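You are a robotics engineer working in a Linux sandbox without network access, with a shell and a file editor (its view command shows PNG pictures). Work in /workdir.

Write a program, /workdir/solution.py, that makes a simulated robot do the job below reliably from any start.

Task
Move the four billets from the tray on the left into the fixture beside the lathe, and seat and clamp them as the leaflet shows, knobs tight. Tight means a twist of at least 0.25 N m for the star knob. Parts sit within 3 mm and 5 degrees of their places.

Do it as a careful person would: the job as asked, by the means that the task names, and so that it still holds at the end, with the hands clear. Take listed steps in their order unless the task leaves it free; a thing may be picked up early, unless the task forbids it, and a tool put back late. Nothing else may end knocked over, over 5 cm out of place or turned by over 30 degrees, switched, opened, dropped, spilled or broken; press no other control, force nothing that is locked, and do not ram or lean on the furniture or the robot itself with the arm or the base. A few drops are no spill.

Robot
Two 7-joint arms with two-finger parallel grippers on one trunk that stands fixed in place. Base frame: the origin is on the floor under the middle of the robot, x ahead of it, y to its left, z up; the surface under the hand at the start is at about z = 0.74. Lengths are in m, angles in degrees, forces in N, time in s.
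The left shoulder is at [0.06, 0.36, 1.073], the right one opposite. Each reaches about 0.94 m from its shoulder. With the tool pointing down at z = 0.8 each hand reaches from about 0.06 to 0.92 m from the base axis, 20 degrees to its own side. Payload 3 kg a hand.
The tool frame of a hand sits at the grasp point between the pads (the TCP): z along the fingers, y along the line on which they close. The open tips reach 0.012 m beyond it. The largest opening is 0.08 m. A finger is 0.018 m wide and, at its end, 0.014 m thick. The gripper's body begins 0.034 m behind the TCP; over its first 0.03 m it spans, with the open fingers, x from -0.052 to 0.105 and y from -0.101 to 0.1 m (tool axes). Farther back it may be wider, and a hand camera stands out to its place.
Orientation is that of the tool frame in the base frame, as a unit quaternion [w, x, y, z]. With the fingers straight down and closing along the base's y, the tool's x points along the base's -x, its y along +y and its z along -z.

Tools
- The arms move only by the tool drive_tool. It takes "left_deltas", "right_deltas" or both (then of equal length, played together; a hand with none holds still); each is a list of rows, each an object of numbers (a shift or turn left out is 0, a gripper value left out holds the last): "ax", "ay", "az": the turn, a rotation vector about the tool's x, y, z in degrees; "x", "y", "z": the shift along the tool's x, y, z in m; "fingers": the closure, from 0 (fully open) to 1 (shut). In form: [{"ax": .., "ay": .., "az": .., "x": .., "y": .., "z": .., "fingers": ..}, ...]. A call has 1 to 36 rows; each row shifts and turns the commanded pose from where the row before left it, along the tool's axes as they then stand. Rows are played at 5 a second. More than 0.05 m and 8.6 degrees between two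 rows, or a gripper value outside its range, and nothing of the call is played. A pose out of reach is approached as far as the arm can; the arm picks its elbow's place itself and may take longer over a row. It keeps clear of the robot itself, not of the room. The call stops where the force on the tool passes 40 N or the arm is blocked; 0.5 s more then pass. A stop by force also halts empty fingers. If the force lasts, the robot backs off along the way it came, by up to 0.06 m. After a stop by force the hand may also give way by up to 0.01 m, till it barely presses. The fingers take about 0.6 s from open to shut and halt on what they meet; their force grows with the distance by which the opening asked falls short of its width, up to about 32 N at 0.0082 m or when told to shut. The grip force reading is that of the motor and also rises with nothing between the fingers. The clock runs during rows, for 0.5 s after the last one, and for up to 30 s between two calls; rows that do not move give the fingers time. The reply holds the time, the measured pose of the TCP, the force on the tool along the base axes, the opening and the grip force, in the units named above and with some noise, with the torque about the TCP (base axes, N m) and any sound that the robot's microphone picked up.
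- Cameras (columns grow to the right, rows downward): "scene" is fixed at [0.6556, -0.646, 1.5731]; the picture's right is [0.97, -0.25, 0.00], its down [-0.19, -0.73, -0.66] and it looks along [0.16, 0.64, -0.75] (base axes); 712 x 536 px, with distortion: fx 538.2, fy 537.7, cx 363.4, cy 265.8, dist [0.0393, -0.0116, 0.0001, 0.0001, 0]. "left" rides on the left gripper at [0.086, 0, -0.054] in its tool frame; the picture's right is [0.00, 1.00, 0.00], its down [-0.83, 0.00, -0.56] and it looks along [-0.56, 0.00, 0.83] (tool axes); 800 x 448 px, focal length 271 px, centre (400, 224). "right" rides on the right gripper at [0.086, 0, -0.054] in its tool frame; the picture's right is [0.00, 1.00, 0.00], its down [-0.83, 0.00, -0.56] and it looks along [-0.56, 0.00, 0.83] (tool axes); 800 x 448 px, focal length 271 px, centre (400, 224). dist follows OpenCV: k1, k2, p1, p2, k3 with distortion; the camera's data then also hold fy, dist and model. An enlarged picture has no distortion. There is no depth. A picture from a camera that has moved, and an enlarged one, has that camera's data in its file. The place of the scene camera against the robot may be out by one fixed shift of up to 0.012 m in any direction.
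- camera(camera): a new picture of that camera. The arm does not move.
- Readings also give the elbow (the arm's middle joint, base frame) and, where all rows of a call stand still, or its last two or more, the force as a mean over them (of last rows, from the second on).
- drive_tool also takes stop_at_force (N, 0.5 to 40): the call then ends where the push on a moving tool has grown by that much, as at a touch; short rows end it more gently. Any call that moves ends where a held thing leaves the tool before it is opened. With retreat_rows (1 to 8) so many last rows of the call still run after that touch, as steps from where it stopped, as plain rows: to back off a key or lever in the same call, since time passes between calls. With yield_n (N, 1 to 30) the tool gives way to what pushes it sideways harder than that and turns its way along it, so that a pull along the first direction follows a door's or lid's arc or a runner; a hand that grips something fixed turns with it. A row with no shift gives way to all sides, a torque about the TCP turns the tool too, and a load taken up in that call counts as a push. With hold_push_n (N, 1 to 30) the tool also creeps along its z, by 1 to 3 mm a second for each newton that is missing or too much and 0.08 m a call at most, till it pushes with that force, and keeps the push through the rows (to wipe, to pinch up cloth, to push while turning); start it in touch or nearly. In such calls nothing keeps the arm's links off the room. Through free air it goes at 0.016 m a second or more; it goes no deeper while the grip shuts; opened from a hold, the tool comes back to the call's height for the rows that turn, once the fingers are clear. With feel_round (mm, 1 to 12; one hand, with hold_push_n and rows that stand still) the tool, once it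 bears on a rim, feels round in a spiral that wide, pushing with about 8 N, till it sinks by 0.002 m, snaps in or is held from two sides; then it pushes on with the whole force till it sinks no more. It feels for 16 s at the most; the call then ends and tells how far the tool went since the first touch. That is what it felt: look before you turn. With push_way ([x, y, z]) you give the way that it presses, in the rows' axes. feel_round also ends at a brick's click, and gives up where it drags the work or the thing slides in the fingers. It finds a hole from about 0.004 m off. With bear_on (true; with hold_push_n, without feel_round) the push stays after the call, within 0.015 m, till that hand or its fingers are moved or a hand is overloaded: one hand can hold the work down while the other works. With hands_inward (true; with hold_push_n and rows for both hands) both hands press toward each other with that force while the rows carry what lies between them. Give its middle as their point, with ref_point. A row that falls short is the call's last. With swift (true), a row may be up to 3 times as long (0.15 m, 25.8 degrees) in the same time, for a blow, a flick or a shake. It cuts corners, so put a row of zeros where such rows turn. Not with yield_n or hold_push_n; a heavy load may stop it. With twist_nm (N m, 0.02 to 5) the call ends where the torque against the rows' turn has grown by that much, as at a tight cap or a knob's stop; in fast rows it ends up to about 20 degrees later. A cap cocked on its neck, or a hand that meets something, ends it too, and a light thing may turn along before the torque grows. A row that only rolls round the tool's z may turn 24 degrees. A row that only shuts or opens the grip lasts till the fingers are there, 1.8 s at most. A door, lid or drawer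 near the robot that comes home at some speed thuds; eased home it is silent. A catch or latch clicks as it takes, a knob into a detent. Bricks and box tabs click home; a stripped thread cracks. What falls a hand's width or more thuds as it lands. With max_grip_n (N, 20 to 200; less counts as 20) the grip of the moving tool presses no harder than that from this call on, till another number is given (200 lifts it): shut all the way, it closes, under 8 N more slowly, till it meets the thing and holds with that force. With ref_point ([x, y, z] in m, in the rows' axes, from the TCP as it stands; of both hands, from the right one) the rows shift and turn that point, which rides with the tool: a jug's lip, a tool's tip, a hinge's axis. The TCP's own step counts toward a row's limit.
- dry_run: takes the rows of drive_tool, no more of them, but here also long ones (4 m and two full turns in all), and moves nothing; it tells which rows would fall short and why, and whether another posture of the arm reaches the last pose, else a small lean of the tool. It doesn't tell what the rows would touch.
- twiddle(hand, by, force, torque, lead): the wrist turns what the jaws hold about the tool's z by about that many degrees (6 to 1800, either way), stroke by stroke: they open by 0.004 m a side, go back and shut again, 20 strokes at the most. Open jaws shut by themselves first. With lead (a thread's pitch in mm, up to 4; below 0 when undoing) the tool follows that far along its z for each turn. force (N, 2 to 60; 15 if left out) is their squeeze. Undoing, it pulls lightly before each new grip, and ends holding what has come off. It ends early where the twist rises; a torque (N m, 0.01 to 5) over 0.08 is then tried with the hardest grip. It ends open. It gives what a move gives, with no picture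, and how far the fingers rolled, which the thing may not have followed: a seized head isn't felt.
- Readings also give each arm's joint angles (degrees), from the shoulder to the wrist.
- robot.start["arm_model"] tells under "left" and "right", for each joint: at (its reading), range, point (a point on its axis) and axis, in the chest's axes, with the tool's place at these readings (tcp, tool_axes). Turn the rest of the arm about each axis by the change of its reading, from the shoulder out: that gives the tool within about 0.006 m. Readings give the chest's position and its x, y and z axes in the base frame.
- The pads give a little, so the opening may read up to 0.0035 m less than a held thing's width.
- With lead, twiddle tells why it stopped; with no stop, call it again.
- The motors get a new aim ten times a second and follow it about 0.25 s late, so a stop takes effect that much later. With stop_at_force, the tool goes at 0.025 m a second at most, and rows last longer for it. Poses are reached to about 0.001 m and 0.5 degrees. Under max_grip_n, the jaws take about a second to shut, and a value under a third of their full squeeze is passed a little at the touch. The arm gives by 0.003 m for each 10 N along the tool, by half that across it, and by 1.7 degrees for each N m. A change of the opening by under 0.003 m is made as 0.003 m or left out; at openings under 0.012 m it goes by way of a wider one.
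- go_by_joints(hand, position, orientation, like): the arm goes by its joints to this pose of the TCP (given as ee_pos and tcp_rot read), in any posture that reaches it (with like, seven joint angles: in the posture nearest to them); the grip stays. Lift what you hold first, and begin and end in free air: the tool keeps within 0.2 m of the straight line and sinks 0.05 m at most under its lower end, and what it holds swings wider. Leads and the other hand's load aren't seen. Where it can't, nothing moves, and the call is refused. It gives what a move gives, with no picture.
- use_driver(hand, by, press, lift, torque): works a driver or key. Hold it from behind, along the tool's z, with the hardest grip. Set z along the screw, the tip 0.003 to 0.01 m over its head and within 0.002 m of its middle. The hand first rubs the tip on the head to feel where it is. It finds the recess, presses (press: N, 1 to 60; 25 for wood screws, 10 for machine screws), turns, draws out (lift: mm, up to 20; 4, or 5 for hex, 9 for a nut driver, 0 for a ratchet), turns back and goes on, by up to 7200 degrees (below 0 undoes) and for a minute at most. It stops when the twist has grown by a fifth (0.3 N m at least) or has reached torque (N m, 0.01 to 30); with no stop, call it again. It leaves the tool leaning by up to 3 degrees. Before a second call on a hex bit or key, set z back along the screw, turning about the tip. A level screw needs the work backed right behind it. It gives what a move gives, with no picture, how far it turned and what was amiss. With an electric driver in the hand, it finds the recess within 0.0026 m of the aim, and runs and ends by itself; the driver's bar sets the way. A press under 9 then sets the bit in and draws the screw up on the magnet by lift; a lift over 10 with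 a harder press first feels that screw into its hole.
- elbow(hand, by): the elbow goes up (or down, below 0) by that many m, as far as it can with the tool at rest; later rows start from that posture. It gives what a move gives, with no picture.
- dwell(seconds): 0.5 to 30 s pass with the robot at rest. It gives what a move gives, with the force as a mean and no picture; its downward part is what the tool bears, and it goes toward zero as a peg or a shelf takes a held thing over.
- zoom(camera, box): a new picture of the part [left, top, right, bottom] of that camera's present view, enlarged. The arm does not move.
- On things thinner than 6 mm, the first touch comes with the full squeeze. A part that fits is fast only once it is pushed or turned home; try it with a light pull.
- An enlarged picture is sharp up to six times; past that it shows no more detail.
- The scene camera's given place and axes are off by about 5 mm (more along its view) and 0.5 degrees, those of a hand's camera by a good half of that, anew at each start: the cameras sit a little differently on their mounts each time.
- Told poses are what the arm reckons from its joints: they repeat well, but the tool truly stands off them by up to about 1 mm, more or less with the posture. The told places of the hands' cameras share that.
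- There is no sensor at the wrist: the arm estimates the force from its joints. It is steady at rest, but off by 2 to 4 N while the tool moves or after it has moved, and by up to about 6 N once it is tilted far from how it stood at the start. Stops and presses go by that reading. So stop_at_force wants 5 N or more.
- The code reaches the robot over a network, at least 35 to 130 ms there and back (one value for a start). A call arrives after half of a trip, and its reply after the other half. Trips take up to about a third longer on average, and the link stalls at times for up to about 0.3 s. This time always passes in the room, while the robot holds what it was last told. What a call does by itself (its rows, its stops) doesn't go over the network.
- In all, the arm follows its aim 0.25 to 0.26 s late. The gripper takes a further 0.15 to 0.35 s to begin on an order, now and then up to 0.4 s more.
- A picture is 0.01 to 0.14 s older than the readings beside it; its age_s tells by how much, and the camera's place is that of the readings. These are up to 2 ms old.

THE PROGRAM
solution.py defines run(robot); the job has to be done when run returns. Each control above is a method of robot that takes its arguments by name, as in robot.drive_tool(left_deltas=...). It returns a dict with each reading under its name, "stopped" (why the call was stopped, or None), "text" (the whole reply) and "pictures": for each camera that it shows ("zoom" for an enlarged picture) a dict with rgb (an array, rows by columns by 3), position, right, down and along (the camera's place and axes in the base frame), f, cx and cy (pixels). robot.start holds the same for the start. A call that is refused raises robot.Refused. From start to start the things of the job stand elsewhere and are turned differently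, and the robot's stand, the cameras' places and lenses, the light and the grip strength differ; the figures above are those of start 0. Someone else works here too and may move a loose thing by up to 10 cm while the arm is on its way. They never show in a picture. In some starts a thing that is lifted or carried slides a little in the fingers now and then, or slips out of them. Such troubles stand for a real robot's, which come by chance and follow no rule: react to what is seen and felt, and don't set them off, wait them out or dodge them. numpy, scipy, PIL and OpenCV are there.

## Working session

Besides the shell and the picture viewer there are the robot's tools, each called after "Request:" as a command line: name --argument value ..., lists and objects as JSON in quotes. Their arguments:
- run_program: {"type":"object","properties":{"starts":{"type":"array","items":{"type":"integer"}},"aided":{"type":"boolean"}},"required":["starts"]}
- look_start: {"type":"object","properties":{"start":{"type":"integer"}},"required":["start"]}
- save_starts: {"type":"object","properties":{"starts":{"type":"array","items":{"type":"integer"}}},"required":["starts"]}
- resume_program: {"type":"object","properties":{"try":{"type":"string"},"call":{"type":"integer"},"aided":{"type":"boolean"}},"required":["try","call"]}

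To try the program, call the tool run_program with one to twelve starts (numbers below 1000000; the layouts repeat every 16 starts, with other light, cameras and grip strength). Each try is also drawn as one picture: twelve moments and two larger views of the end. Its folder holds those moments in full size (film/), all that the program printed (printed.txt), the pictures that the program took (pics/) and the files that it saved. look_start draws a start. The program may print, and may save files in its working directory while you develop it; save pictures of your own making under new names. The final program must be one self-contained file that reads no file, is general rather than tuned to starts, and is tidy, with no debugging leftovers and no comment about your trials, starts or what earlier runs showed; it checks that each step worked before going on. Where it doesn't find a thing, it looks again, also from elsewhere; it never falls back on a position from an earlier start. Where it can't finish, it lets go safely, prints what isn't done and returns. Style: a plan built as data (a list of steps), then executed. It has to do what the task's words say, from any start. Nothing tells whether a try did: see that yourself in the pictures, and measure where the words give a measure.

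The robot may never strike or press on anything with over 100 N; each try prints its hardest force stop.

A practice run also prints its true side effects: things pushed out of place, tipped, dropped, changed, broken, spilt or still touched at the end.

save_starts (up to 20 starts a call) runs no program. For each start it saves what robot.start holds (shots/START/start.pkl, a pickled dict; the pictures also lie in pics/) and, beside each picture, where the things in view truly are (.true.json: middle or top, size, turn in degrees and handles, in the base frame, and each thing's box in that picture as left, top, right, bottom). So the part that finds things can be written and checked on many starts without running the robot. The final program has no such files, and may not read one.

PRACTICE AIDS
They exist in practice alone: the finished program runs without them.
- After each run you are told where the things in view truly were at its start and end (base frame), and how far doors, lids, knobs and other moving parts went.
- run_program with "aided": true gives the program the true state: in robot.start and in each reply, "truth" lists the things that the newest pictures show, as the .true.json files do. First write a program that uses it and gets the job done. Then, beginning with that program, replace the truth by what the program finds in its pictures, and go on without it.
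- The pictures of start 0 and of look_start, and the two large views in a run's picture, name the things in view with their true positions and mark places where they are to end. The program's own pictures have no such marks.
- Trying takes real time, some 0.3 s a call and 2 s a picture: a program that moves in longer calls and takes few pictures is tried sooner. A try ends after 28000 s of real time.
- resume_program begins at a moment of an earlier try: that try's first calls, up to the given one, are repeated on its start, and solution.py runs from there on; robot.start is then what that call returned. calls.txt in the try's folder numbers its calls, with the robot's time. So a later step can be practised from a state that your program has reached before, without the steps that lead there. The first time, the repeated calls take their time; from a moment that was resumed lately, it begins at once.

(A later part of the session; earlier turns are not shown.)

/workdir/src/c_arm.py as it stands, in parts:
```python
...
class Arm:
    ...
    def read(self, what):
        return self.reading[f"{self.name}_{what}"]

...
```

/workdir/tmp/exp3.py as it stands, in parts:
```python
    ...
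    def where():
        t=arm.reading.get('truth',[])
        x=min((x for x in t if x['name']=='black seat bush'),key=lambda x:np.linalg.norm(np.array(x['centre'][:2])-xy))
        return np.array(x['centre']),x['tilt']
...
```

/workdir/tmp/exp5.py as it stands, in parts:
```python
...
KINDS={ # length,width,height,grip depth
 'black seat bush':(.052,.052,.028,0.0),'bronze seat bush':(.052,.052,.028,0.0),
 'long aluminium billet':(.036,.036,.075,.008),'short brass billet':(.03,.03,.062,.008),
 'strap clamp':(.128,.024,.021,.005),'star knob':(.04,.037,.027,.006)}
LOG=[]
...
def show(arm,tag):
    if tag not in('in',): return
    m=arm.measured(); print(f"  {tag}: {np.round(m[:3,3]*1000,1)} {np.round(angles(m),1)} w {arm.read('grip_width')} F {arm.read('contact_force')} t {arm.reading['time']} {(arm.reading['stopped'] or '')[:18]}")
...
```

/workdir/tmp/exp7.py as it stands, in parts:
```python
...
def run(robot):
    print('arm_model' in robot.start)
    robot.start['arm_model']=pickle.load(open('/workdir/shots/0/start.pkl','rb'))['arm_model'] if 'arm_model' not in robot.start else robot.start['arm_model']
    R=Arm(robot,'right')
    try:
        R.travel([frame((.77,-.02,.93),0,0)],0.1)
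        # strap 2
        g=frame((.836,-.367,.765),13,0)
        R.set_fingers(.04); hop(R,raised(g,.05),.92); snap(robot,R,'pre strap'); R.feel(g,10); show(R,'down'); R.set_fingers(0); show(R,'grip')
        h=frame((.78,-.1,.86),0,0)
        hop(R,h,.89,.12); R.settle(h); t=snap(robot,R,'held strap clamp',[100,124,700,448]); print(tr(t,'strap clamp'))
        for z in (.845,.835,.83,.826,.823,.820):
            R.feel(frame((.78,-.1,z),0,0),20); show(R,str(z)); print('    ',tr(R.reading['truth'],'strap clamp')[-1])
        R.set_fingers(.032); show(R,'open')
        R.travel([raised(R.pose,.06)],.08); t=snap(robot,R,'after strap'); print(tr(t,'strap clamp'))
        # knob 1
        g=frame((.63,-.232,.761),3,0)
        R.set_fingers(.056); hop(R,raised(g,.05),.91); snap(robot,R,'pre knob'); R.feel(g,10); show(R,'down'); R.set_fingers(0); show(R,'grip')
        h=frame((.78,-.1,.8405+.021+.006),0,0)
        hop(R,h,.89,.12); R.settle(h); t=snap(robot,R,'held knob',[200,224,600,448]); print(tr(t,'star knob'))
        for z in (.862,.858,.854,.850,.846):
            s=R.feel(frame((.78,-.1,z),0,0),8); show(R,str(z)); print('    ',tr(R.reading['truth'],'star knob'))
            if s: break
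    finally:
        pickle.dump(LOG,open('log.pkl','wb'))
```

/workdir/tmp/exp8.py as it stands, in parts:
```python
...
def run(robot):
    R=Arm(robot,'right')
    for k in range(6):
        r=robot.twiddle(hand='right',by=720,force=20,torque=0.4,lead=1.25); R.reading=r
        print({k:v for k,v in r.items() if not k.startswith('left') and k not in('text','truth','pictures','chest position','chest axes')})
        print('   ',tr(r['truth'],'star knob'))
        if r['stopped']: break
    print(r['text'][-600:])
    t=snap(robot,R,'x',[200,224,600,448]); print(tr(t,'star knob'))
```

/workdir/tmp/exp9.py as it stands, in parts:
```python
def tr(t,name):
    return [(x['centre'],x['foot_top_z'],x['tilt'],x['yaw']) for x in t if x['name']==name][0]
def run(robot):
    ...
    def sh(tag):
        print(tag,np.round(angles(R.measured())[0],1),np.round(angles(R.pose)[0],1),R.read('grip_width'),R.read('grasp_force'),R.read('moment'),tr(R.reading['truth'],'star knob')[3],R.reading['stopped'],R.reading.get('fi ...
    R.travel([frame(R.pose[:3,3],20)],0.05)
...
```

```bash
cd /workdir
cat > src/a_core.py <<'EOF'
import itertools
from dataclasses import dataclass, field

import cv2
import numpy as np
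from scipy.optimize import least_squares
from scipy.spatial.transform import Rotation


class Trouble(Exception):
    """An attempt did not work; the scene has to be looked at again."""


# ---------------------------------------------------------------- poses

UP = np.array([0.0, 0.0, 1.0])


def frame(position=(0, 0, 0), heading=0.0, tilt=0.0, roll=0.0):
    """A pose as a 4 x 4 matrix. A positive tilt swings the frame's underside ahead."""
    pose = np.eye(4)
    pose[:3, :3] = Rotation.from_euler("ZYX", [heading, -tilt, roll], degrees=True).as_matrix()
    pose[:3, 3] = position
    return pose


def angles(pose):
    """Heading, tilt and roll of a pose."""
    return Rotation.from_matrix(pose[:3, :3]).as_euler("ZYX", degrees=True) * [1, -1, 1]


def moved(pose, shift=(0, 0, 0), turn=(0, 0, 0)):
    """A pose after a shift and a turn (a rotation vector in degrees) about its own origin."""
    result = pose.copy()
    result[:3, :3] = Rotation.from_rotvec(turn, degrees=True).as_matrix() @ pose[:3, :3]
    result[:3, 3] += shift
    return result


def raised(pose, by):
    return moved(pose, by * UP)


def apply(pose, points):
    return np.asarray(points) @ pose[:3, :3].T + pose[:3, 3]


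def inverse(pose):
    return np.linalg.inv(pose)


def unit(vectors):
    return vectors / np.linalg.norm(vectors, axis=-1, keepdims=True)


def distance(a, b):
    return float(np.linalg.norm(a[:3, 3] - b[:3, 3]))


def lean(pose):
    """Degrees by which a pose is off upright."""
    return float(np.degrees(np.arccos(np.clip(pose[2, 2], -1, 1))))


def bearing(vector):
    return float(np.degrees(np.arctan2(vector[1], vector[0])))


def wrapped(angle, period=360.0):
    return (angle + period / 2) % period - period / 2


def grid(xs, ys, z=0.0):
    return np.array([(x, y, z) for x in xs for y in ys])


EOF
cat > src/b_shapes.py <<'EOF'
# ---------------------------------------------------------------- solids
# A convex solid is given by how far it reaches along each of these directions.

FACETS = unit(np.array([way for way in itertools.product((-1, 0, 1), repeat=3) if any(way)]))


def hull(points):
    return (np.asarray(points) @ FACETS.T).max(0)


def box(xs, ys, zs):
    return hull(list(itertools.product(xs, ys, zs)))


def gaps(solids, pose, points):
    """Distance of each point from the nearest of the solids, which stand at a pose."""
    reach = apply(inverse(pose), points) @ FACETS.T
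    return (reach[:, None] - solids).max(2).min(1)


def hidden(solids, pose, eye, points):
    """Which points the solids, standing at a pose, hide from an eye."""
    reach = apply(inverse(pose), np.vstack([eye, points])) @ FACETS.T
    way = reach[0] - reach[1:] + 1e-12
    cut = (solids[:, None] - reach[1:]) / way
    return (np.where(way < 0, cut, 0).max(2) < np.where(way > 0, cut, 1).min(2)).any(0)


# ---------------------------------------------------------------- shapes

def ring(radius, count=36):
    turn = np.arange(count) * 2 * np.pi / count
    return np.c_[np.cos(turn), np.sin(turn), np.zeros(count)] * np.reshape(radius, (-1, 1))


def polygon(corners, spacing):
    """An outline through corners (x, y) that are listed anticlockwise."""
    corners = np.c_[corners, np.zeros(len(corners))]
    return np.vstack([np.linspace(a, b, int(np.linalg.norm(b - a) / spacing) + 1, endpoint=False)
                      for a, b in zip(corners, np.roll(corners, -1, 0))])


def slab(length, width, corner, spacing):
    """The outline of a rectangle with its corners cut off."""
    x, y = length / 2, width / 2
    half = np.array([(x - corner, -y), (x, corner - y), (x, y - corner), (x - corner, y)])
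    return polygon(np.vstack([half, -half]), spacing)


class Tier:
    """An outline (or a mere axis), swept along a profile of (outset, height) corners in mm from the top down."""

    def __init__(self, profile, outline=None, at=(0, 0, 0), solid=True):
        self.axis = np.array(at) if outline is None else None
        outline = (ring(1e-6) if outline is None else outline) + at
        ahead = np.roll(outline, -1, 0)
        along, middle = unit(ahead - outline), (ahead + outline) / 2
        outward = np.cross(along, UP)
        profile = np.array(profile) / 1000
        rims = [middle + outset * outward + height * UP for outset, height in profile]
        faces = [unit(out * UP - rise * outward) for out, rise in np.diff(profile, axis=0)]
        self.creases = np.vstack([np.stack([rim, along, above, below], 1)
                                  for rim, above, below in zip(rims[1:], faces, faces[1:])])
        widest = profile[profile[:, 0] == profile[:, 0].max()]
        self.barrel = (widest[0, 0], widest[0, 1], widest[-1, 1]) if solid and self.axis is not None else None
        self.solid = hull(np.vstack(rims)) if solid else None
        self.skin = np.vstack([np.stack([a + (b - a) * (k + 0.5) / count, face], 1)[::2]
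                               for a, b, face in zip(rims, rims[1:], faces)
                               for count in [int(np.linalg.norm(b[0] - a[0]) / 0.008) + 1] for k in range(count)])

    def edges(self, eye):
        """Points and directions of the creases and outlines that are turned toward an eye."""
        points, along, above, below = self.creases.transpose(1, 0, 2)
        facing = np.maximum(((eye - points) * above).sum(1), ((eye - points) * below).sum(1)) > 0
        points, along = points[facing], along[facing]
        if self.barrel:
            radius, top, bottom = self.barrel
            toward = (eye - self.axis) * [1, 1, 0]
            near = radius / np.linalg.norm(toward)
            if near < 1:
                heights = np.arange(top - 0.001, bottom, -0.003)
                sides = [self.axis + radius * (near * unit(toward) + side * np.cross(UP, unit(toward)))
                         for side in np.sqrt(1 - near ** 2) * np.array([1, -1])]
                lines = np.array([side + height * UP for side in sides for height in heights])
                points, along = np.vstack([points, lines]), np.vstack([along, np.tile(UP, (len(lines), 1))])
        return points, along


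class Shape:
    """A rigid thing made of tiers; its origin is the middle of its top face."""

    def __init__(self, *tiers):
        self.tiers = tiers
        self.solids = np.array([tier.solid for tier in tiers if tier.solid is not None])
        self.skin, self.normals = np.vstack([tier.skin for tier in tiers if tier.solid is not None]).transpose(1, 0, 2)

    def edges(self, pose, eye):
        """Points and directions, in the shape's own frame, of the edges that an eye can see."""
        eye = apply(inverse(pose), eye)
        found = []
        for tier in self.tiers:
            points, along = tier.edges(eye)
            others = [other.solid - 0.0003 for other in self.tiers if other is not tier and other.solid is not None]
            seen = ~hidden(np.array(others), np.eye(4), eye, points) if others else np.ones(len(points), bool)
            found.append(np.stack([points[seen], along[seen]]))
        return np.concatenate(found, 1)


def hole(radius, at=(0, 0, 0)):
    return Tier([(radius, -1), (radius, 0), (radius + 1, 0)], at=at, solid=False)


def bush(bore):
    return Shape(Tier([(bore, -5), (bore, -1.5), (bore + 1.5, 0), (25, 0), (26, -1), (26, -10), (22, -10)]),
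                 Tier([(22, -10), (22, -27), (21, -28), (bore, -28), (bore, -23)]))


def billet(radius, length):
    end = [(7, -5), (7, -1), (8, 0), (radius - 1, 0), (radius, -1)]
    return Shape(Tier(end + [(outset, -length - height) for outset, height in reversed(end)]))


def strap():
    return Shape(Tier([(-11, 0), (0, 0), (0, -14), (-11, -14)], slab(0.128, 0.024, 0.003, 0.004)), hole(4.4),
                 *[Tier([(6, -14), (6, -21), (0, -21)], at=(x, 0, 0)) for x in (-0.048, 0.048)])


def knob():
    star = ring(0.0187 + 0.0015 * np.cos(np.arange(48) * np.pi / 4), 48)
    return Shape(Tier([(-12, 0), (0, 0), (0, -14), (-6, -14)], star), hole(4.4),
                 Tier([(11, -14), (11, -27), (4.4, -27), (4.4, -22)]))


POCKETS = {"far left": (0.048, 0.05), "near left": (-0.048, 0.05),
           "far right": (0.048, -0.05), "near right": (-0.048, -0.05)}
STUDS = {"left": (0.0, 0.05, 0.083), "right": (0.0, -0.05, 0.0705)}
PLATE = (0.180, 0.210, 0.030)
ARROW = np.array([(-0.086, -0.012), (-0.066, 0.0), (-0.086, 0.012)])
FIXTURE = Shape(
    Tier([(-80, 0), (0, 0), (0, -30)], slab(*PLATE[:2], 0.008, 0.005)),
    Tier([(-1, 0), (0, 0), (1, 0)], polygon(ARROW, 0.002), solid=False),
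    *[Tier([(22.3, -5), (22.3, -1), (23.3, 0), (25, 0)], at=(*at, 0), solid=False) for at in POCKETS.values()],
    *[hole(6.5, at) for at in grid((-0.022, 0.022), (-0.092, 0.092))],
    *[Tier([(0, 0), (4, 0), (4, -1000 * at[2])], at=at) for at in STUDS.values()])


EOF
cat > src/d_vision.py <<'EOF'
# ---------------------------------------------------------------- seeing

class Picture:
    """A hand camera's picture. Screens are (solids, pose) pairs that may hide what is looked for."""

    def __init__(self, shot, mount, screens):
        self.told = np.eye(4)
        axes = np.transpose([shot["right"], shot["down"], shot["along"]])
        self.told[:3, :3], self.told[:3, 3] = Rotation.from_matrix(axes).as_matrix(), shot["position"]
        self.mount, self.screens = mount, screens
        self.focal, self.centre = shot["f"], np.array([shot["cx"], shot["cy"]]) - 0.5
        self.rgb = cv2.GaussianBlur(np.float32(shot["rgb"]), (0, 0), 0.8)
        self.tone = np.sqrt(self.rgb + 4)
        across, down = (cv2.Scharr(self.tone, -1, k, 1 - k, scale=1 / 32) for k in (1, 0))
        moments = np.dstack([(across ** 2 - down ** 2).sum(2), 2 * (across * down).sum(2), (across ** 2 + down ** 2).sum(2)])
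        moments = cv2.GaussianBlur(moments, (0, 0), 1.0)
        self.grain = moments[..., :2] / (moments[..., 2:] + FAINT ** 2)

    @property
    def eye(self):
        return (self.told @ self.mount)[:3, 3]

    def project(self, points):
        local = apply(inverse(self.told @ self.mount), points)
        return self.centre + self.focal * local[..., :2] / np.maximum(local[..., 2:], 1e-3)

    def cast(self, pixels, height):
        """The points at a height that these pixels show."""
        rays = np.c_[(pixels - self.centre) / self.focal, np.ones(len(pixels))] @ (self.told @ self.mount)[:3, :3].T
        return self.eye + rays * (height - self.eye[2]) / np.minimum(rays[:, 2:], -1e-3)

    def shows(self, points, screens=()):
        pixels = self.project(points)
        seen = ((pixels > 2) & (pixels < np.array(self.rgb.shape[1::-1]) - 3)).all(1)
        for solids, pose in [*self.screens, *screens]:
            seen[seen] = ~hidden(solids + 0.0015, pose, self.eye, points[seen])
        return seen

    @staticmethod
    def sample(image, pixels):
        shaped = np.float32(pixels).reshape(-1, pixels.shape[-2], 2)
        return cv2.remap(image, shaped, None, cv2.INTER_LINEAR).reshape(*pixels.shape[:-1], -1)

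    def edges(self, shape, pose, screens):
        """The shape's edge points that should show, their normals in the picture, and the share that shows."""
        points, along = shape.edges(pose, self.eye)
        seen = self.shows(apply(pose, points), screens)
        points, along = points[seen], along[seen]
        run = self.project(apply(pose, points + 1e-4 * along)) - self.project(apply(pose, points))
        return points, unit(run[:, ::-1] * [1, -1]), seen.mean()

    def likeness(self, shape, pose, screens=(), shifts=np.zeros((1, 3))):
        """For each shift of the pose, how well the picture's edges run along the shape's: 0 to 1."""
        points, normals, share = self.edges(shape, pose, screens)
        if share < 0.3:
            return np.zeros(len(shifts))
        doubled = np.c_[normals[:, 0] ** 2 - normals[:, 1] ** 2, 2 * normals.prod(1)]
        grain = self.sample(self.grain, self.project(apply(pose, points) + shifts[:, None]))
        return np.maximum((grain * doubled).sum(2), 0).mean(1)

    def match(self, shape, pose, screens, window):
        """Pairs the shape's edge points with the picture's edges within a window (m) of them."""
        points, normals, _ = self.edges(shape, pose, screens)
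        if not len(points):
            return points, normals, normals, 1.0
        scale = self.focal / np.linalg.norm(pose[:3, 3] - self.eye)
        span = max(window * scale, 1.5)
        steps = np.arange(-np.ceil(span) - 1, np.ceil(span) + 1.1, 0.5)
        pixels = self.project(apply(pose, points))
        tones = self.sample(self.tone, pixels[:, None] + steps[:, None] * normals[:, None])
        slope = np.linalg.norm(tones[:, 2:] - tones[:, :-2], axis=2)
        before, peak, after, steps = slope[:, :-2], slope[:, 1:-1], slope[:, 2:], steps[2:-2]
        merit = ((peak > before) & (peak >= after) & (peak > FAINT)) * peak / (peak + 3 * FAINT) * np.exp(-(steps / span) ** 2)
        rows = np.flatnonzero(merit.max(1) > 0)
        best = (rows, merit[rows].argmax(1))
        offset = steps[best[1]] + (before[best] - after[best]) / (before[best] + after[best] - 2 * peak[best]) / 4
        return points[rows], pixels[rows] + offset[:, None] * normals[rows], normals[rows], scale


FAINT = 0.25


def fit(pictures, shape, pose, screens, spread, windows):
    """The pose at which a shape fits the pictures best. The spread tells how far its shift (m) and its
    turn (degrees) may be off; six more values let the mount of the pictures' camera move as well."""
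    mount = pictures[0].mount

    def suppose(values):
        steps = np.r_[values * spread, np.zeros(6)]
        for picture in pictures:
            picture.mount = mount @ moved(np.eye(4), steps[6:9], steps[9:12])
        return moved(pose, steps[:3], steps[3:6])

    def misses(values):
        guess = suppose(values)
        return np.concatenate([values] + [
            ((picture.project(apply(guess, points)) - pixels) * normals).sum(1) / scale / 0.0005
            for picture, (points, pixels, normals, scale) in zip(pictures, matches)])

    values = np.zeros(len(spread))
    for window in windows:
        matches = [picture.match(shape, suppose(values), screens, window) for picture in pictures]
        values = least_squares(misses, values, loss="cauchy", f_scale=window / 0.0015, max_nfev=6).x
    return suppose(values)


EOF
cat > tmp/dev.py <<'EOF'
import pickle,time,sys
src=''.join(open(f'/workdir/src/{n}.py').read() for n in ('a_core','b_shapes','d_vision'))
exec(src)
np.set_printoptions(suppress=True,linewidth=200,precision=2)
BODY=[box((-0.0185,0.0185),(-0.103,0.103),(0.035,0.115))]
FB=[((-0.0095, 0.0095), (0.000, 0.015), (-0.0108, 0.009)),((-0.0105, 0.0105), (0.004, 0.022), (0.009, 0.018)),((-0.0110, 0.0110), (0.008, 0.027), (0.018, 0.036))]
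def hand(w): return np.array(BODY+[box(x,[s*(w/2+e) for e in y],z) for x,y,z in FB for s in(1,-1)])
def pic(l,mount=np.eye(4)): return Picture(l['pic'],mount,[(hand(l['width']),l['pose'])])
def draw(p,items,zoom=1,crop=None):
    im=(255*(p.rgb/255.)**0.6).astype(np.uint8)
    im=cv2.resize(im,None,fx=zoom,fy=zoom,interpolation=cv2.INTER_CUBIC)
    for shape,pose,screens in items:
        pts,_,_=p.edges(shape,pose,screens)
        for u,v in (p.project(apply(pose,pts))+.5)*zoom-.5: cv2.circle(im,(int(round(u)),int(round(v))),1,(0,255,0),-1)
    if crop:
        c=(p.project(apply(items[0][1],[0,0,-.012]))*zoom).astype(int); w,h=crop
        im=cv2.getRectSubPix(im,(w,h),(float(c[0]),float(c[1])))
    return im
def save(ims,cols,name='a'):
    while len(ims)%cols: ims.append(0*ims[0])
    cv2.imwrite(f'/workdir/tmp/{name}.png',np.vstack([np.hstack(ims[i:i+cols]) for i in range(0,len(ims),cols)])[:,:,::-1])
SH={'black seat bush':bush(18.3),'bronze seat bush':bush(15.3),'long aluminium billet':billet(18,75),'short brass billet':billet(15,62),'strap clamp':strap(),'star knob':knob()}
def tpose(t): return frame((*t['centre'][:2],t['foot_top_z'][1]),t['yaw']+90)
EOF
cat > tmp/t1.py <<'EOF'
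exec(open('tmp/dev.py').read())
M={}
for s in (32,33,35,38,41,44):
    st,L=pickle.load(open(f'runs/019_start{s}/log.pkl','rb'))
    for h in('right','left'):
        t=time.time()
        P=[pic(l) for l in L if l['hand']==h and l['tag']=='cal']
        f=fit(P,FIXTURE,frame((.78,-.05,.77)),[],[.01,.01,.01,0,0,3,.004,.004,.004,1,1,1],[.008,.005,.003,.002,.001,.001])
        m=P[0].mount; M[s,h]=(m,f)
        print(s,h,f[:3,3]*1000,angles(f)[0].round(2),m[:3,3]*1000,Rotation.from_matrix(m[:3,:3]).as_rotvec(degrees=True),[p.likeness(FIXTURE,f)[0].round(2).item() for p in P],round(time.time()-t,1))
        print('    per view',[((fit([p],FIXTURE,f,[],[.01,.01,.01,0,0,3],[.001,.001])[:3,3]-f[:3,3])*1000).round(1).tolist() for p in P])
        if s==35 and h=='right': save([draw(p,[(FIXTURE,f,[])]) for p in P[:4]],2)
pickle.dump(M,open('tmp/mounts.pkl','wb'))
EOF
python tmp/t1.py
```

```text
32 right [779.5  -50.66 768.11] -0.02 [ 0.3  -0.25 -1.39] [0.07 0.08 0.43] [0.78, 0.76, 0.8, 0.82, 0.8] 0.4
    per view [[0.1, 0.0, 0.5], [-0.3, 0.0, -0.1], [-0.0, -0.0, -0.1], [0.1, -0.2, -0.1], [-0.1, 0.2, 0.2]]
32 left [780.4  -50.89 769.95] 0.11 [1.95 2.12 3.79] [ 0.21  0.14 -0.18] [0.73, 0.77, 0.74, 0.75, 0.82] 0.4
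    per view [[0.1, -0.1, 0.3], [-0.2, 0.1, 0.1], [-0.3, 0.2, 0.0], [0.1, -0.4, -0.2], [0.0, 0.0, 0.2]]
33 right [779.64 -49.44 770.51] 0.08 [ 0.85 -0.67 -3.08] [ 0.05  0.25 -0.2 ] [0.76, 0.75, 0.76, 0.79, 0.81] 0.3
    per view [[-0.1, 0.1, 0.1], [-0.2, -0.0, 0.2], [0.3, 0.1, -0.4], [0.2, -0.1, 0.0], [-0.2, 0.0, -0.1]]
33 left [779.86 -49.23 768.18] -0.07 [ 1.51  0.99 -2.62] [-0.08 -0.15  0.18] [0.73, 0.74, 0.7, 0.74, 0.81] 0.3
    per view [[-0.1, 0.1, 0.3], [-0.1, -0.3, -0.2], [-0.3, 0.1, 0.2], [-0.0, -0.1, -0.1], [0.1, -0.0, 0.1]]
35 right [780.21 -50.01 769.47] -0.3 [0.43 5.16 2.09] [ 0.27 -0.03  0.28] [0.77, 0.75, 0.76, 0.8, 0.82] 0.3
    per view [[-0.0, 0.2, 0.1], [0.1, -0.5, 0.2], [0.1, 0.1, -0.1], [-0.0, -0.0, -0.1], [-0.1, 0.1, -0.1]]
35 left [779.58 -49.82 769.48] -0.07 [ 1.15 -0.65  0.21] [0.24 0.   0.22] [0.76, 0.78, 0.76, 0.81, 0.86] 0.3
    per view [[-0.1, -0.0, 0.1], [-0.1, 0.1, 0.2], [0.1, -0.1, -0.3], [0.1, -0.1, -0.1], [0.0, 0.1, 0.0]]
38 right [779.75 -49.57 768.9 ] -0.31 [ 0.93  0.18 -0.5 ] [0.4  0.12 0.32] [0.77, 0.77, 0.79, 0.84, 0.82] 0.3
    per view [[-0.1, 0.1, 0.2], [-0.0, -0.2, 0.4], [0.2, 0.1, -0.3], [-0.1, 0.0, -0.1], [0.0, 0.0, -0.2]]
38 left [779.88 -50.63 770.43] -0.05 [1.92 0.67 0.94] [ 0.23 -0.07 -0.11] [0.76, 0.76, 0.73, 0.76, 0.84] 0.3
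    per view [[0.0, -0.1, 0.0], [-0.4, 0.1, 0.2], [0.0, -0.0, -0.1], [0.3, -0.2, -0.3], [-0.1, 0.1, 0.1]]
41 right [779.66 -51.6  768.39] -0.17 [1.95 1.69 0.65] [-0.14  0.16 -0.04] [0.72, 0.75, 0.74, 0.78, 0.79] 0.4
    per view [[-0.0, 0.1, 0.3], [-0.2, -0.1, 0.0], [-0.1, 0.0, 0.0], [0.2, -0.1, -0.1], [-0.2, 0.2, -0.0]]
41 left [780.76 -51.18 770.67] 0.09 [2.7  2.7  8.18] [-0.3  -0.17 -0.26] [0.77, 0.78, 0.74, 0.78, 0.84] 0.4
    per view [[0.1, 0.0, -0.1], [-0.4, 0.1, 0.3], [-0.0, -0.1, -0.3], [0.3, -0.3, -0.2], [-0.0, 0.1, 0.2]]
44 right [779.16 -51.18 768.97] -0.24 [1.54 2.06 2.06] [0.3  0.07 0.19] [0.78, 0.76, 0.8, 0.82, 0.82] 0.4
    per view [[-0.0, 0.1, 0.1], [-0.2, -0.1, 0.3], [0.1, 0.1, -0.3], [0.1, 0.0, -0.1], [-0.0, -0.0, 0.1]]
44 left [779.77 -50.66 769.88] 0.01 [-2.1   0.09  1.33] [ 0.05 -0.14 -0.27] [0.76, 0.77, 0.74, 0.79, 0.82] 0.4
    per view [[-0.0, 0.1, 0.0], [-0.1, -0.0, 0.2], [0.2, -0.1, -0.3], [-0.1, -0.2, -0.2], [0.2, 0.2, 0.3]]
```

```bash
cd /workdir && cat > tmp/t2.py <<'EOF'
exec(open('tmp/dev.py').read())
L=pickle.load(open('runs/013_start16/log.pkl','rb'))+pickle.load(open('runs/015_start16/log.pkl','rb'))
M={}
for h in('left','right'):
    P=[pic(l) for l in L if l['hand']==h and l['tag'].split()[0] in('after','survey')]
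    f=fit(P,FIXTURE,frame((.78,-.05,.77)),[],[.001,.001,.001,0,0,3,.004,.004,.004,1,1,1],[.008,.005,.003,.002,.001,.001])
    M[h]=P[0].mount; print(h,f[:3,3]*1000,M[h][:3,3]*1000,Rotation.from_matrix(M[h][:3,:3]).as_rotvec(degrees=True))
pickle.dump(M,open('tmp/m16.pkl','wb'))
fx=[(FIXTURE.solids,frame((.78,-.05,.77)))]
ims=[]
for i,l in enumerate(L):
    kind=l['tag'].split()[0]
    if kind=='survey': continue
    name=[n for n in SH if n.startswith(l['tag'].split(' ',1)[1]) or l['tag'].split(' ',1)[1] in n][0]
    p=pic(l,M[l['hand']]); tcp=l['pose'][:3,3]
    t=min([t for t in l['truth'] if t['name']==name],key=lambda t:np.linalg.norm(np.array(t['centre'][:2])-tcp[:2]))
    tp=tpose(t)
    spin=0 if 'bush' in name or 'billet' in name else 5
    sp=[.005,.005,.003,0,0,spin] if kind=='pre' else [.003,.003,.003,4,4,spin]
    f=fit([p],SH[name],tp,fx,sp,[.004,.002,.001,.0007,.0005])
    print(i,l['tag'][:22].ljust(22),(f[:3,3]-tp[:3,3])*1000,round(lean(f),1),round(angles(f)[0]-angles(tp)[0],1),p.likeness(SH[name],f,fx))
    if i in (2,3,8,9,17,18,23,24,34,35,37,38): ims.append(draw(p,[(SH[name],f,fx)],(3 if kind=='pre' else 1.3) if 'strap' not in name else (1.7 if kind=='pre' else 1),(440,400)))
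save(ims,4)
EOF
python tmp/t2.py
```

```text
left [780.94 -49.8  769.79] [-1.7  -1.96  2.29] [ 0.15  0.   -0.02]
right [780.48 -49.51 767.03] [ 0.55  1.51 -4.33] [-0.01 -0.27  0.21]
2 pre black seat bush    [ 0.95 -0.07 -0.35] 0.0 0.0 [0.78]
3 held black seat bush   [ 1.01  0.72 -0.28] 0.3 0.0 [0.66]
4 after black seat bush  [ 1.23  0.24 -0.69] 0.1 0.0 [0.78]
5 pre black seat bush    [ 1.24  0.06 -0.1 ] 0.0 0.0 [0.77]
6 held black seat bush   [1.11 0.01 0.21] 0.4 -0.0 [0.76]
7 after black seat bush  [ 1.54  0.38 -0.78] 0.3 -0.0 [0.8]
8 pre bronze seat bush   [ 0.82  0.97 -0.8 ] 0.0 0.0 [0.91]
9 held bronze seat bush  [0.97 0.59 0.06] 0.8 -0.0 [0.92]
10 after bronze seat bush [1.13 0.2  0.48] 1.6 0.0 [0.87]
11 pre bronze seat bush   [ 0.85  0.56 -2.98] 0.0 0.0 [0.72]
12 held bronze seat bush  [-2.17 -1.95 -0.35] 0.3 -0.0 [0.38]
13 after bronze seat bush [ 1.06  0.72 -3.56] 0.4 -0.0 [0.81]
14 pre bronze seat bush   [ 0.85  0.1  -2.96] 0.0 0.0 [0.75]
15 held bronze seat bush  [ 0.77  0.87 -3.01] 0.5 -0.0 [0.74]
16 after bronze seat bush [-0.22  0.21 -2.42] 1.2 -0.0 [0.85]
17 pre long aluminium bil [0.84 0.36 0.32] 0.0 0.0 [0.65]
18 held long aluminium bi [ 0.88  0.67 -0.12] 0.4 0.0 [0.74]
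19 after long aluminium b [0.79 0.33 1.35] 0.7 0.0 [0.82]
20 pre long aluminium bil [ 0.81 -0.08  0.42] 0.0 0.0 [0.72]
21 held long aluminium bi [0.57 0.73 0.01] 0.2 0.0 [0.74]
22 after long aluminium b [0.57 0.55 1.15] 0.7 0.0 [0.92]
23 pre short brass billet [ 1.67  0.21 -0.58] 0.0 0.0 [0.77]
24 held short brass bille [ 0.95  0.61 -0.6 ] 0.5 0.0 [0.76]
25 after short brass bill [ 1.46  0.37 -0.93] 0.1 0.0 [0.77]
26 pre short brass billet [ 0.97  0.05 -0.38] 0.0 0.0 [0.77]
27 held short brass bille [ 0.72 -0.18  0.36] 0.1 0.0 [0.68]
28 after short brass bill [ 0.93 -0.02  0.82] 0.5 0.0 [0.88]
29 pre short brass billet [ 1.1   0.96 -3.42] 0.0 0.0 [0.75]
30 held short brass bille [-0.85  0.31 -1.2 ] 3.1 -0.0 [0.51]
31 after short brass bill [ 0.36  0.62 -1.18] 1.5 -0.0 [0.8]
32 pre strap clamp        [ 1.04  0.21 -4.2 ] 0.0 -0.1 [0.85]
33 held strap clamp       [ 0.34  1.46 -2.79] 10.1 0.1 [0.59]
34 pre strap              [ 0.32  0.97 -4.08] 0.0 -0.1 [0.86]
35 held strap clamp       [ 0.48  0.9  -3.71] 0.6 -0.1 [0.8]
36 after strap            [ 0.37  0.45 -4.64] 2.2 -0.2 [0.83]
37 pre knob               [ 10.65   1.67 -14.27] 0.0 11.6 [0.49]
38 held knob              [ 1.66  0.86 -3.61] 0.4 8.2 [0.49]
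```

View /workdir/tmp/a.png

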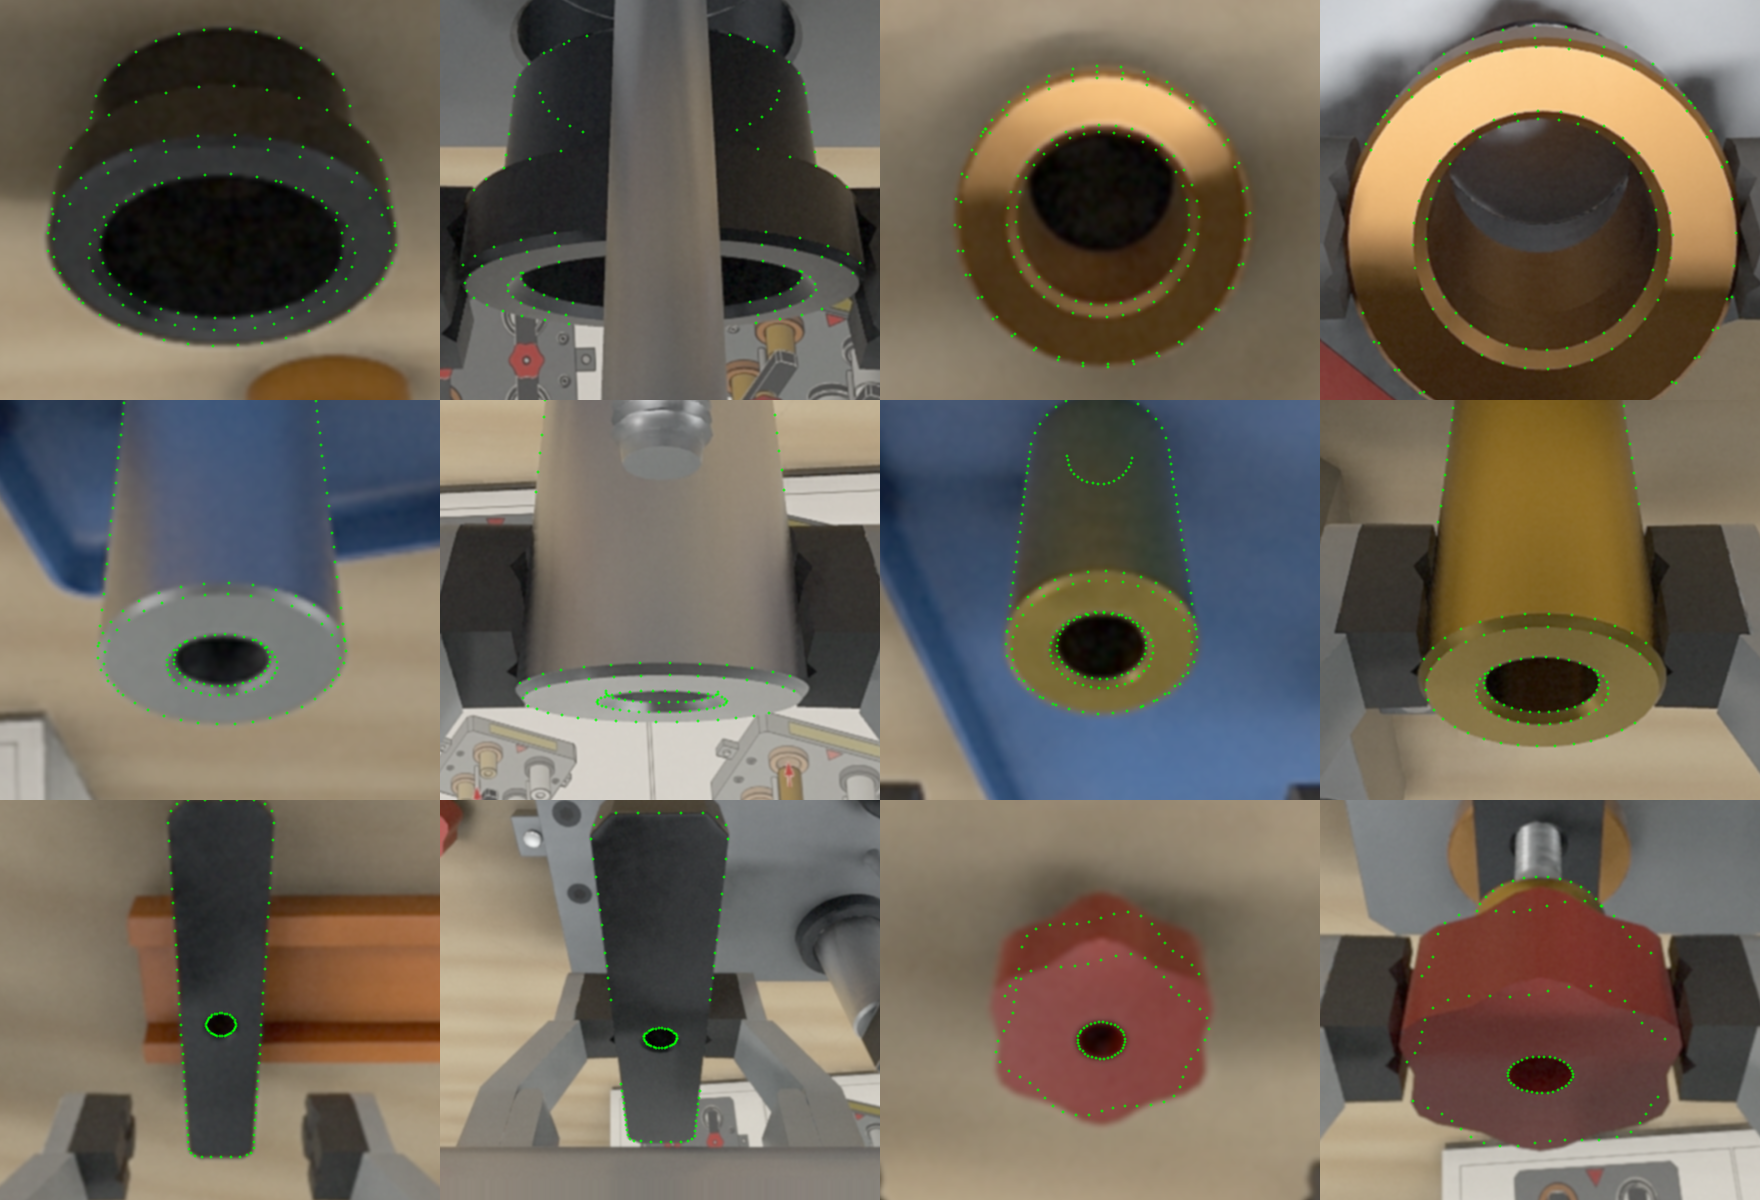

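```bash
cd /workdir && python - <<'EOF'
s=open('src/b_shapes.py').read()
s=s.replace('''            others = [other.solid - 0.0003 for other in self.tiers if other is not tier and other.solid is not None]
            seen = ~hidden(np.array(others), np.eye(4), eye, points) if others else np.ones(len(points), bool)
''','''            cores = [other.solid - (0.003 if other is tier else 0.0003) for other in self.tiers if other.solid is not None]
            seen = ~hidden(np.array(cores), np.eye(4), eye, points)
''')
open('src/b_shapes.py','w').write(s)
s=open('tmp/dev.py').read()
s=s.replace("t['yaw']+90)","t['yaw']+(0 if 'knob' in t['name'] else 90))")
open('tmp/dev.py','w').write(s)
EOF
cat > tmp/t3.py <<'EOF'
exec(open('tmp/dev.py').read())
L=pickle.load(open('runs/013_start16/log.pkl','rb'))+pickle.load(open('runs/015_start16/log.pkl','rb'))
M=pickle.load(open('tmp/m16.pkl','rb'))
ims=[]
for i,k,z in ((37,0,4),(38,0,1.6),(37,1,6),(35,1,3.5)):
    l=L[i];p=pic(l,M['right']); t=[t for t in l['truth'] if t['name']=='star knob'][k if i!=35 else -1]
    f=fit([p],SH['star knob'],raised(tpose(t),-.003),[],[.005,.005,.003,0,0,5],[.003,.002,.001,.0007,.0005]); print((f[:3,3]-tpose(t)[:3,3])*1000,p.likeness(SH['star knob'],f))
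    ims.append(draw(p,[(SH['star knob'],f,[])],z,(440,400)))
st,L=pickle.load(open('runs/019_start44/log.pkl','rb')); m=pickle.load(open('tmp/mounts.pkl','rb'))[44,'right'][0]
for i in (0,3,4,6):
    l=L[i];p=pic(l,m); t=[t for t in l['truth'] if t['name']=='strap clamp']
    if not t: continue
    t=t[0]
    f=fit([p],SH['strap clamp'],tpose(t),[],[.005,.005,.003,0,0,5],[.003,.002,.001,.0007,.0005]); print((f[:3,3]-tpose(t)[:3,3])*1000,p.likeness(SH['strap clamp'],f))
    ims.append(draw(p,[(SH['strap clamp'],f,[])],3,(440,400)))
save(ims,4)
EOF
python tmp/t3.py
```

```text
[ 1.57  1.06 -3.79] [0.87]
[ 1.33  0.84 -3.44] [0.73]
[ 2.94  0.57 -3.76] [0.77]
[ 0.52 -0.47 -3.78] [0.87]
[ 2.15 -8.28 -6.91] [0.77]
[ 1.14 -2.81 -4.81] [0.77]
[-2.25 -2.56 -2.35] [0.]
[-0.34 -1.01 -2.97] [0.75]
```

View /workdir/tmp/a.png

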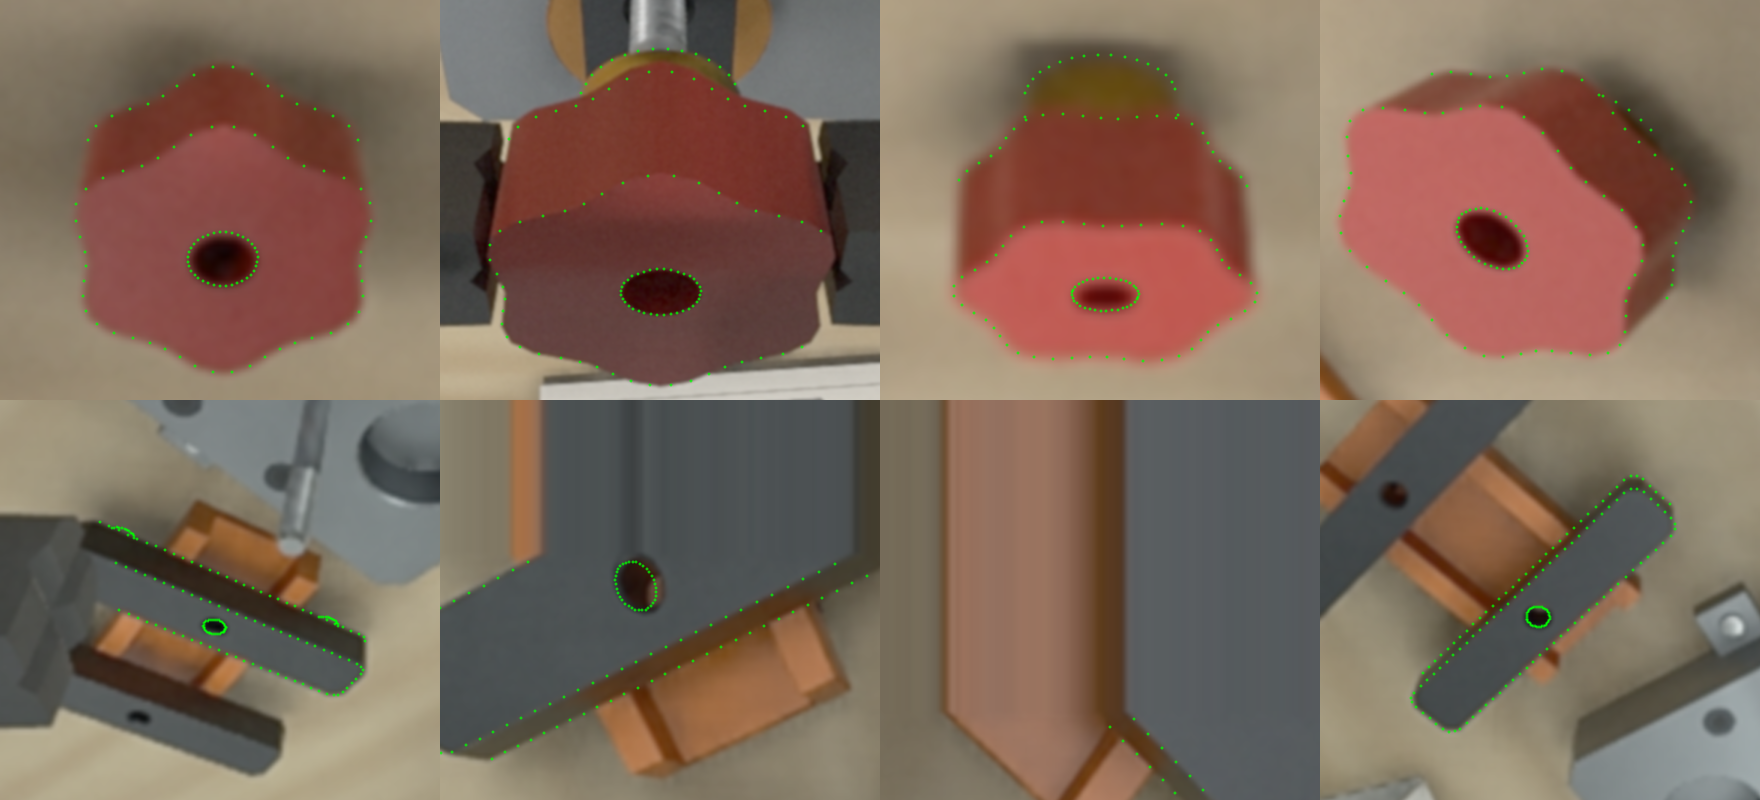

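```bash
cd /workdir && cat > tmp/t4.py <<'EOF'
exec(open('tmp/dev.py').read())
V=pickle.load(open('runs/005_start0/views.pkl','rb'))
print(type(V[0]),len(V[0]),V[0][0] if not isinstance(V[0][0],dict) else '')
P=[Picture(v[1],np.eye(4),[]) for v in V[:12]]
f=fit(P[:7],FIXTURE,frame((.78,-.05,.77)),[],[.01,.01,.01,0,0,3,.004,.004,.004,1,1,1],[.008,.005,.003,.002,.001,.001]); print(f[:3,3]*1000)
for p in P: p.mount=P[0].mount
def dimfit(P,make,d0,pose):
    d=np.array(d0,float)
    for w in (.002,.0015,.001,.001,.0008):
        sh=make(d); pose=fit(P,sh,pose,[],[.005,.005,.005,0,0,5],[w,w])
        ms=[]
        for p in P:
            pts,px,n,sc=p.match(sh,pose,[],w)
            allp=np.vstack([t.creases[:,0] for t in sh.tiers]); dd=np.linalg.norm(pts[:,None]-allp,axis=2); ok=dd.min(1)<1e-7
            ms.append((dd.argmin(1)[ok],px[ok],n[ok],sc))
        def res(x):
            allp=np.vstack([t.creases[:,0] for t in make(x[4:]).tiers]); g=moved(pose,x[:3]/1000,(0,0,x[3]))
            return np.concatenate([((p.project(apply(g,allp[i]))-px)*n).sum(1)/sc*1000 for p,(i,px,n,sc) in zip(P,ms)]+[(x[4:]-d0)*.1])
        r=least_squares(res,np.r_[0,0,0,0,d],loss='cauchy',f_scale=w*300,diff_step=None); d=r.x[4:]; pose=moved(pose,r.x[:3]/1000,(0,0,r.x[3]))
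    print(d,pose[:3,3]*1000,np.median(abs(r.fun))); return make(d),pose
def slab2(L,W,c):
    x,y=L/2,W/2; half=np.array([(x-c,-y),(x,c-y),(x,y-c),(x-c,y)]); cs=np.c_[np.vstack([half,-half]),np.zeros(8)]
    return np.vstack([np.linspace(a,b,n,endpoint=False) for a,b,n in zip(cs,np.roll(cs,-1,0),[2,6,2,30]*2)])
def mk(d): return Shape(Tier([(-11,0),(0,0),(0,-d[3]),(-11,-d[3])],slab2(*d[:3]/1000)),hole(d[4]),*[Tier([(d[5],-14),(d[5],-21),(0,-21)],at=(x,0,0)) for x in (-.048,.048)])
ims=[]
for pose in (frame((.82,-.298,.77),13),frame((.836,-.367,.77),13)):
    sh,g=dimfit(P[7:10],mk,[128,24,3,14,4.4,6],pose)
ims+=[draw(p,[(sh,g,[])],2.2,(580,440)) for p in P[7:10]]
def mk(d):
    star=ring((d[0]+d[1]*np.cos(np.arange(48)*np.pi/4))/1000,48)
    return Shape(Tier([(-12,0),(0,0),(0,-d[2]),(-6,-d[2])],star),hole(d[3]),Tier([(d[4],-d[2]),(d[4],-27),(4.4,-27),(4.4,-22)]))
sh,g=dimfit(P[10:12],mk,[18.7,1.5,14,4.4,11],frame((.63,-.232,.767),-57))
ims+=[draw(p,[(sh,g,[])],4,(580,440)) for p in P[10:12]]
sh,g=dimfit(P[7:12],mk,[18.7,1.5,14,4.4,11],frame((.765,-.219,.767),-89))
ims+=[draw(P[10],[(sh,g,[])],6,(580,440))]
save(ims,3)
EOF
python tmp/t4.py
```

```text
<class 'tuple'> 5 right
[779.41 -50.01 768.92]
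[127.61  23.96   4.08  13.2    4.54   6.54] [ 819.13 -298.39  769.26] 0.12791330889893548
[127.48  23.9    3.98  13.32   4.45   6.12] [ 835.1  -366.44  769.12] 0.10088140796612105
[18.49  1.44 15.07  4.31 11.  ] [ 630.04 -231.37  767.17] 0.07241175471093328
[18.44  1.43 14.95  1.95 10.  ] [ 764.67 -218.96  766.18] 0.12776831005111924
```

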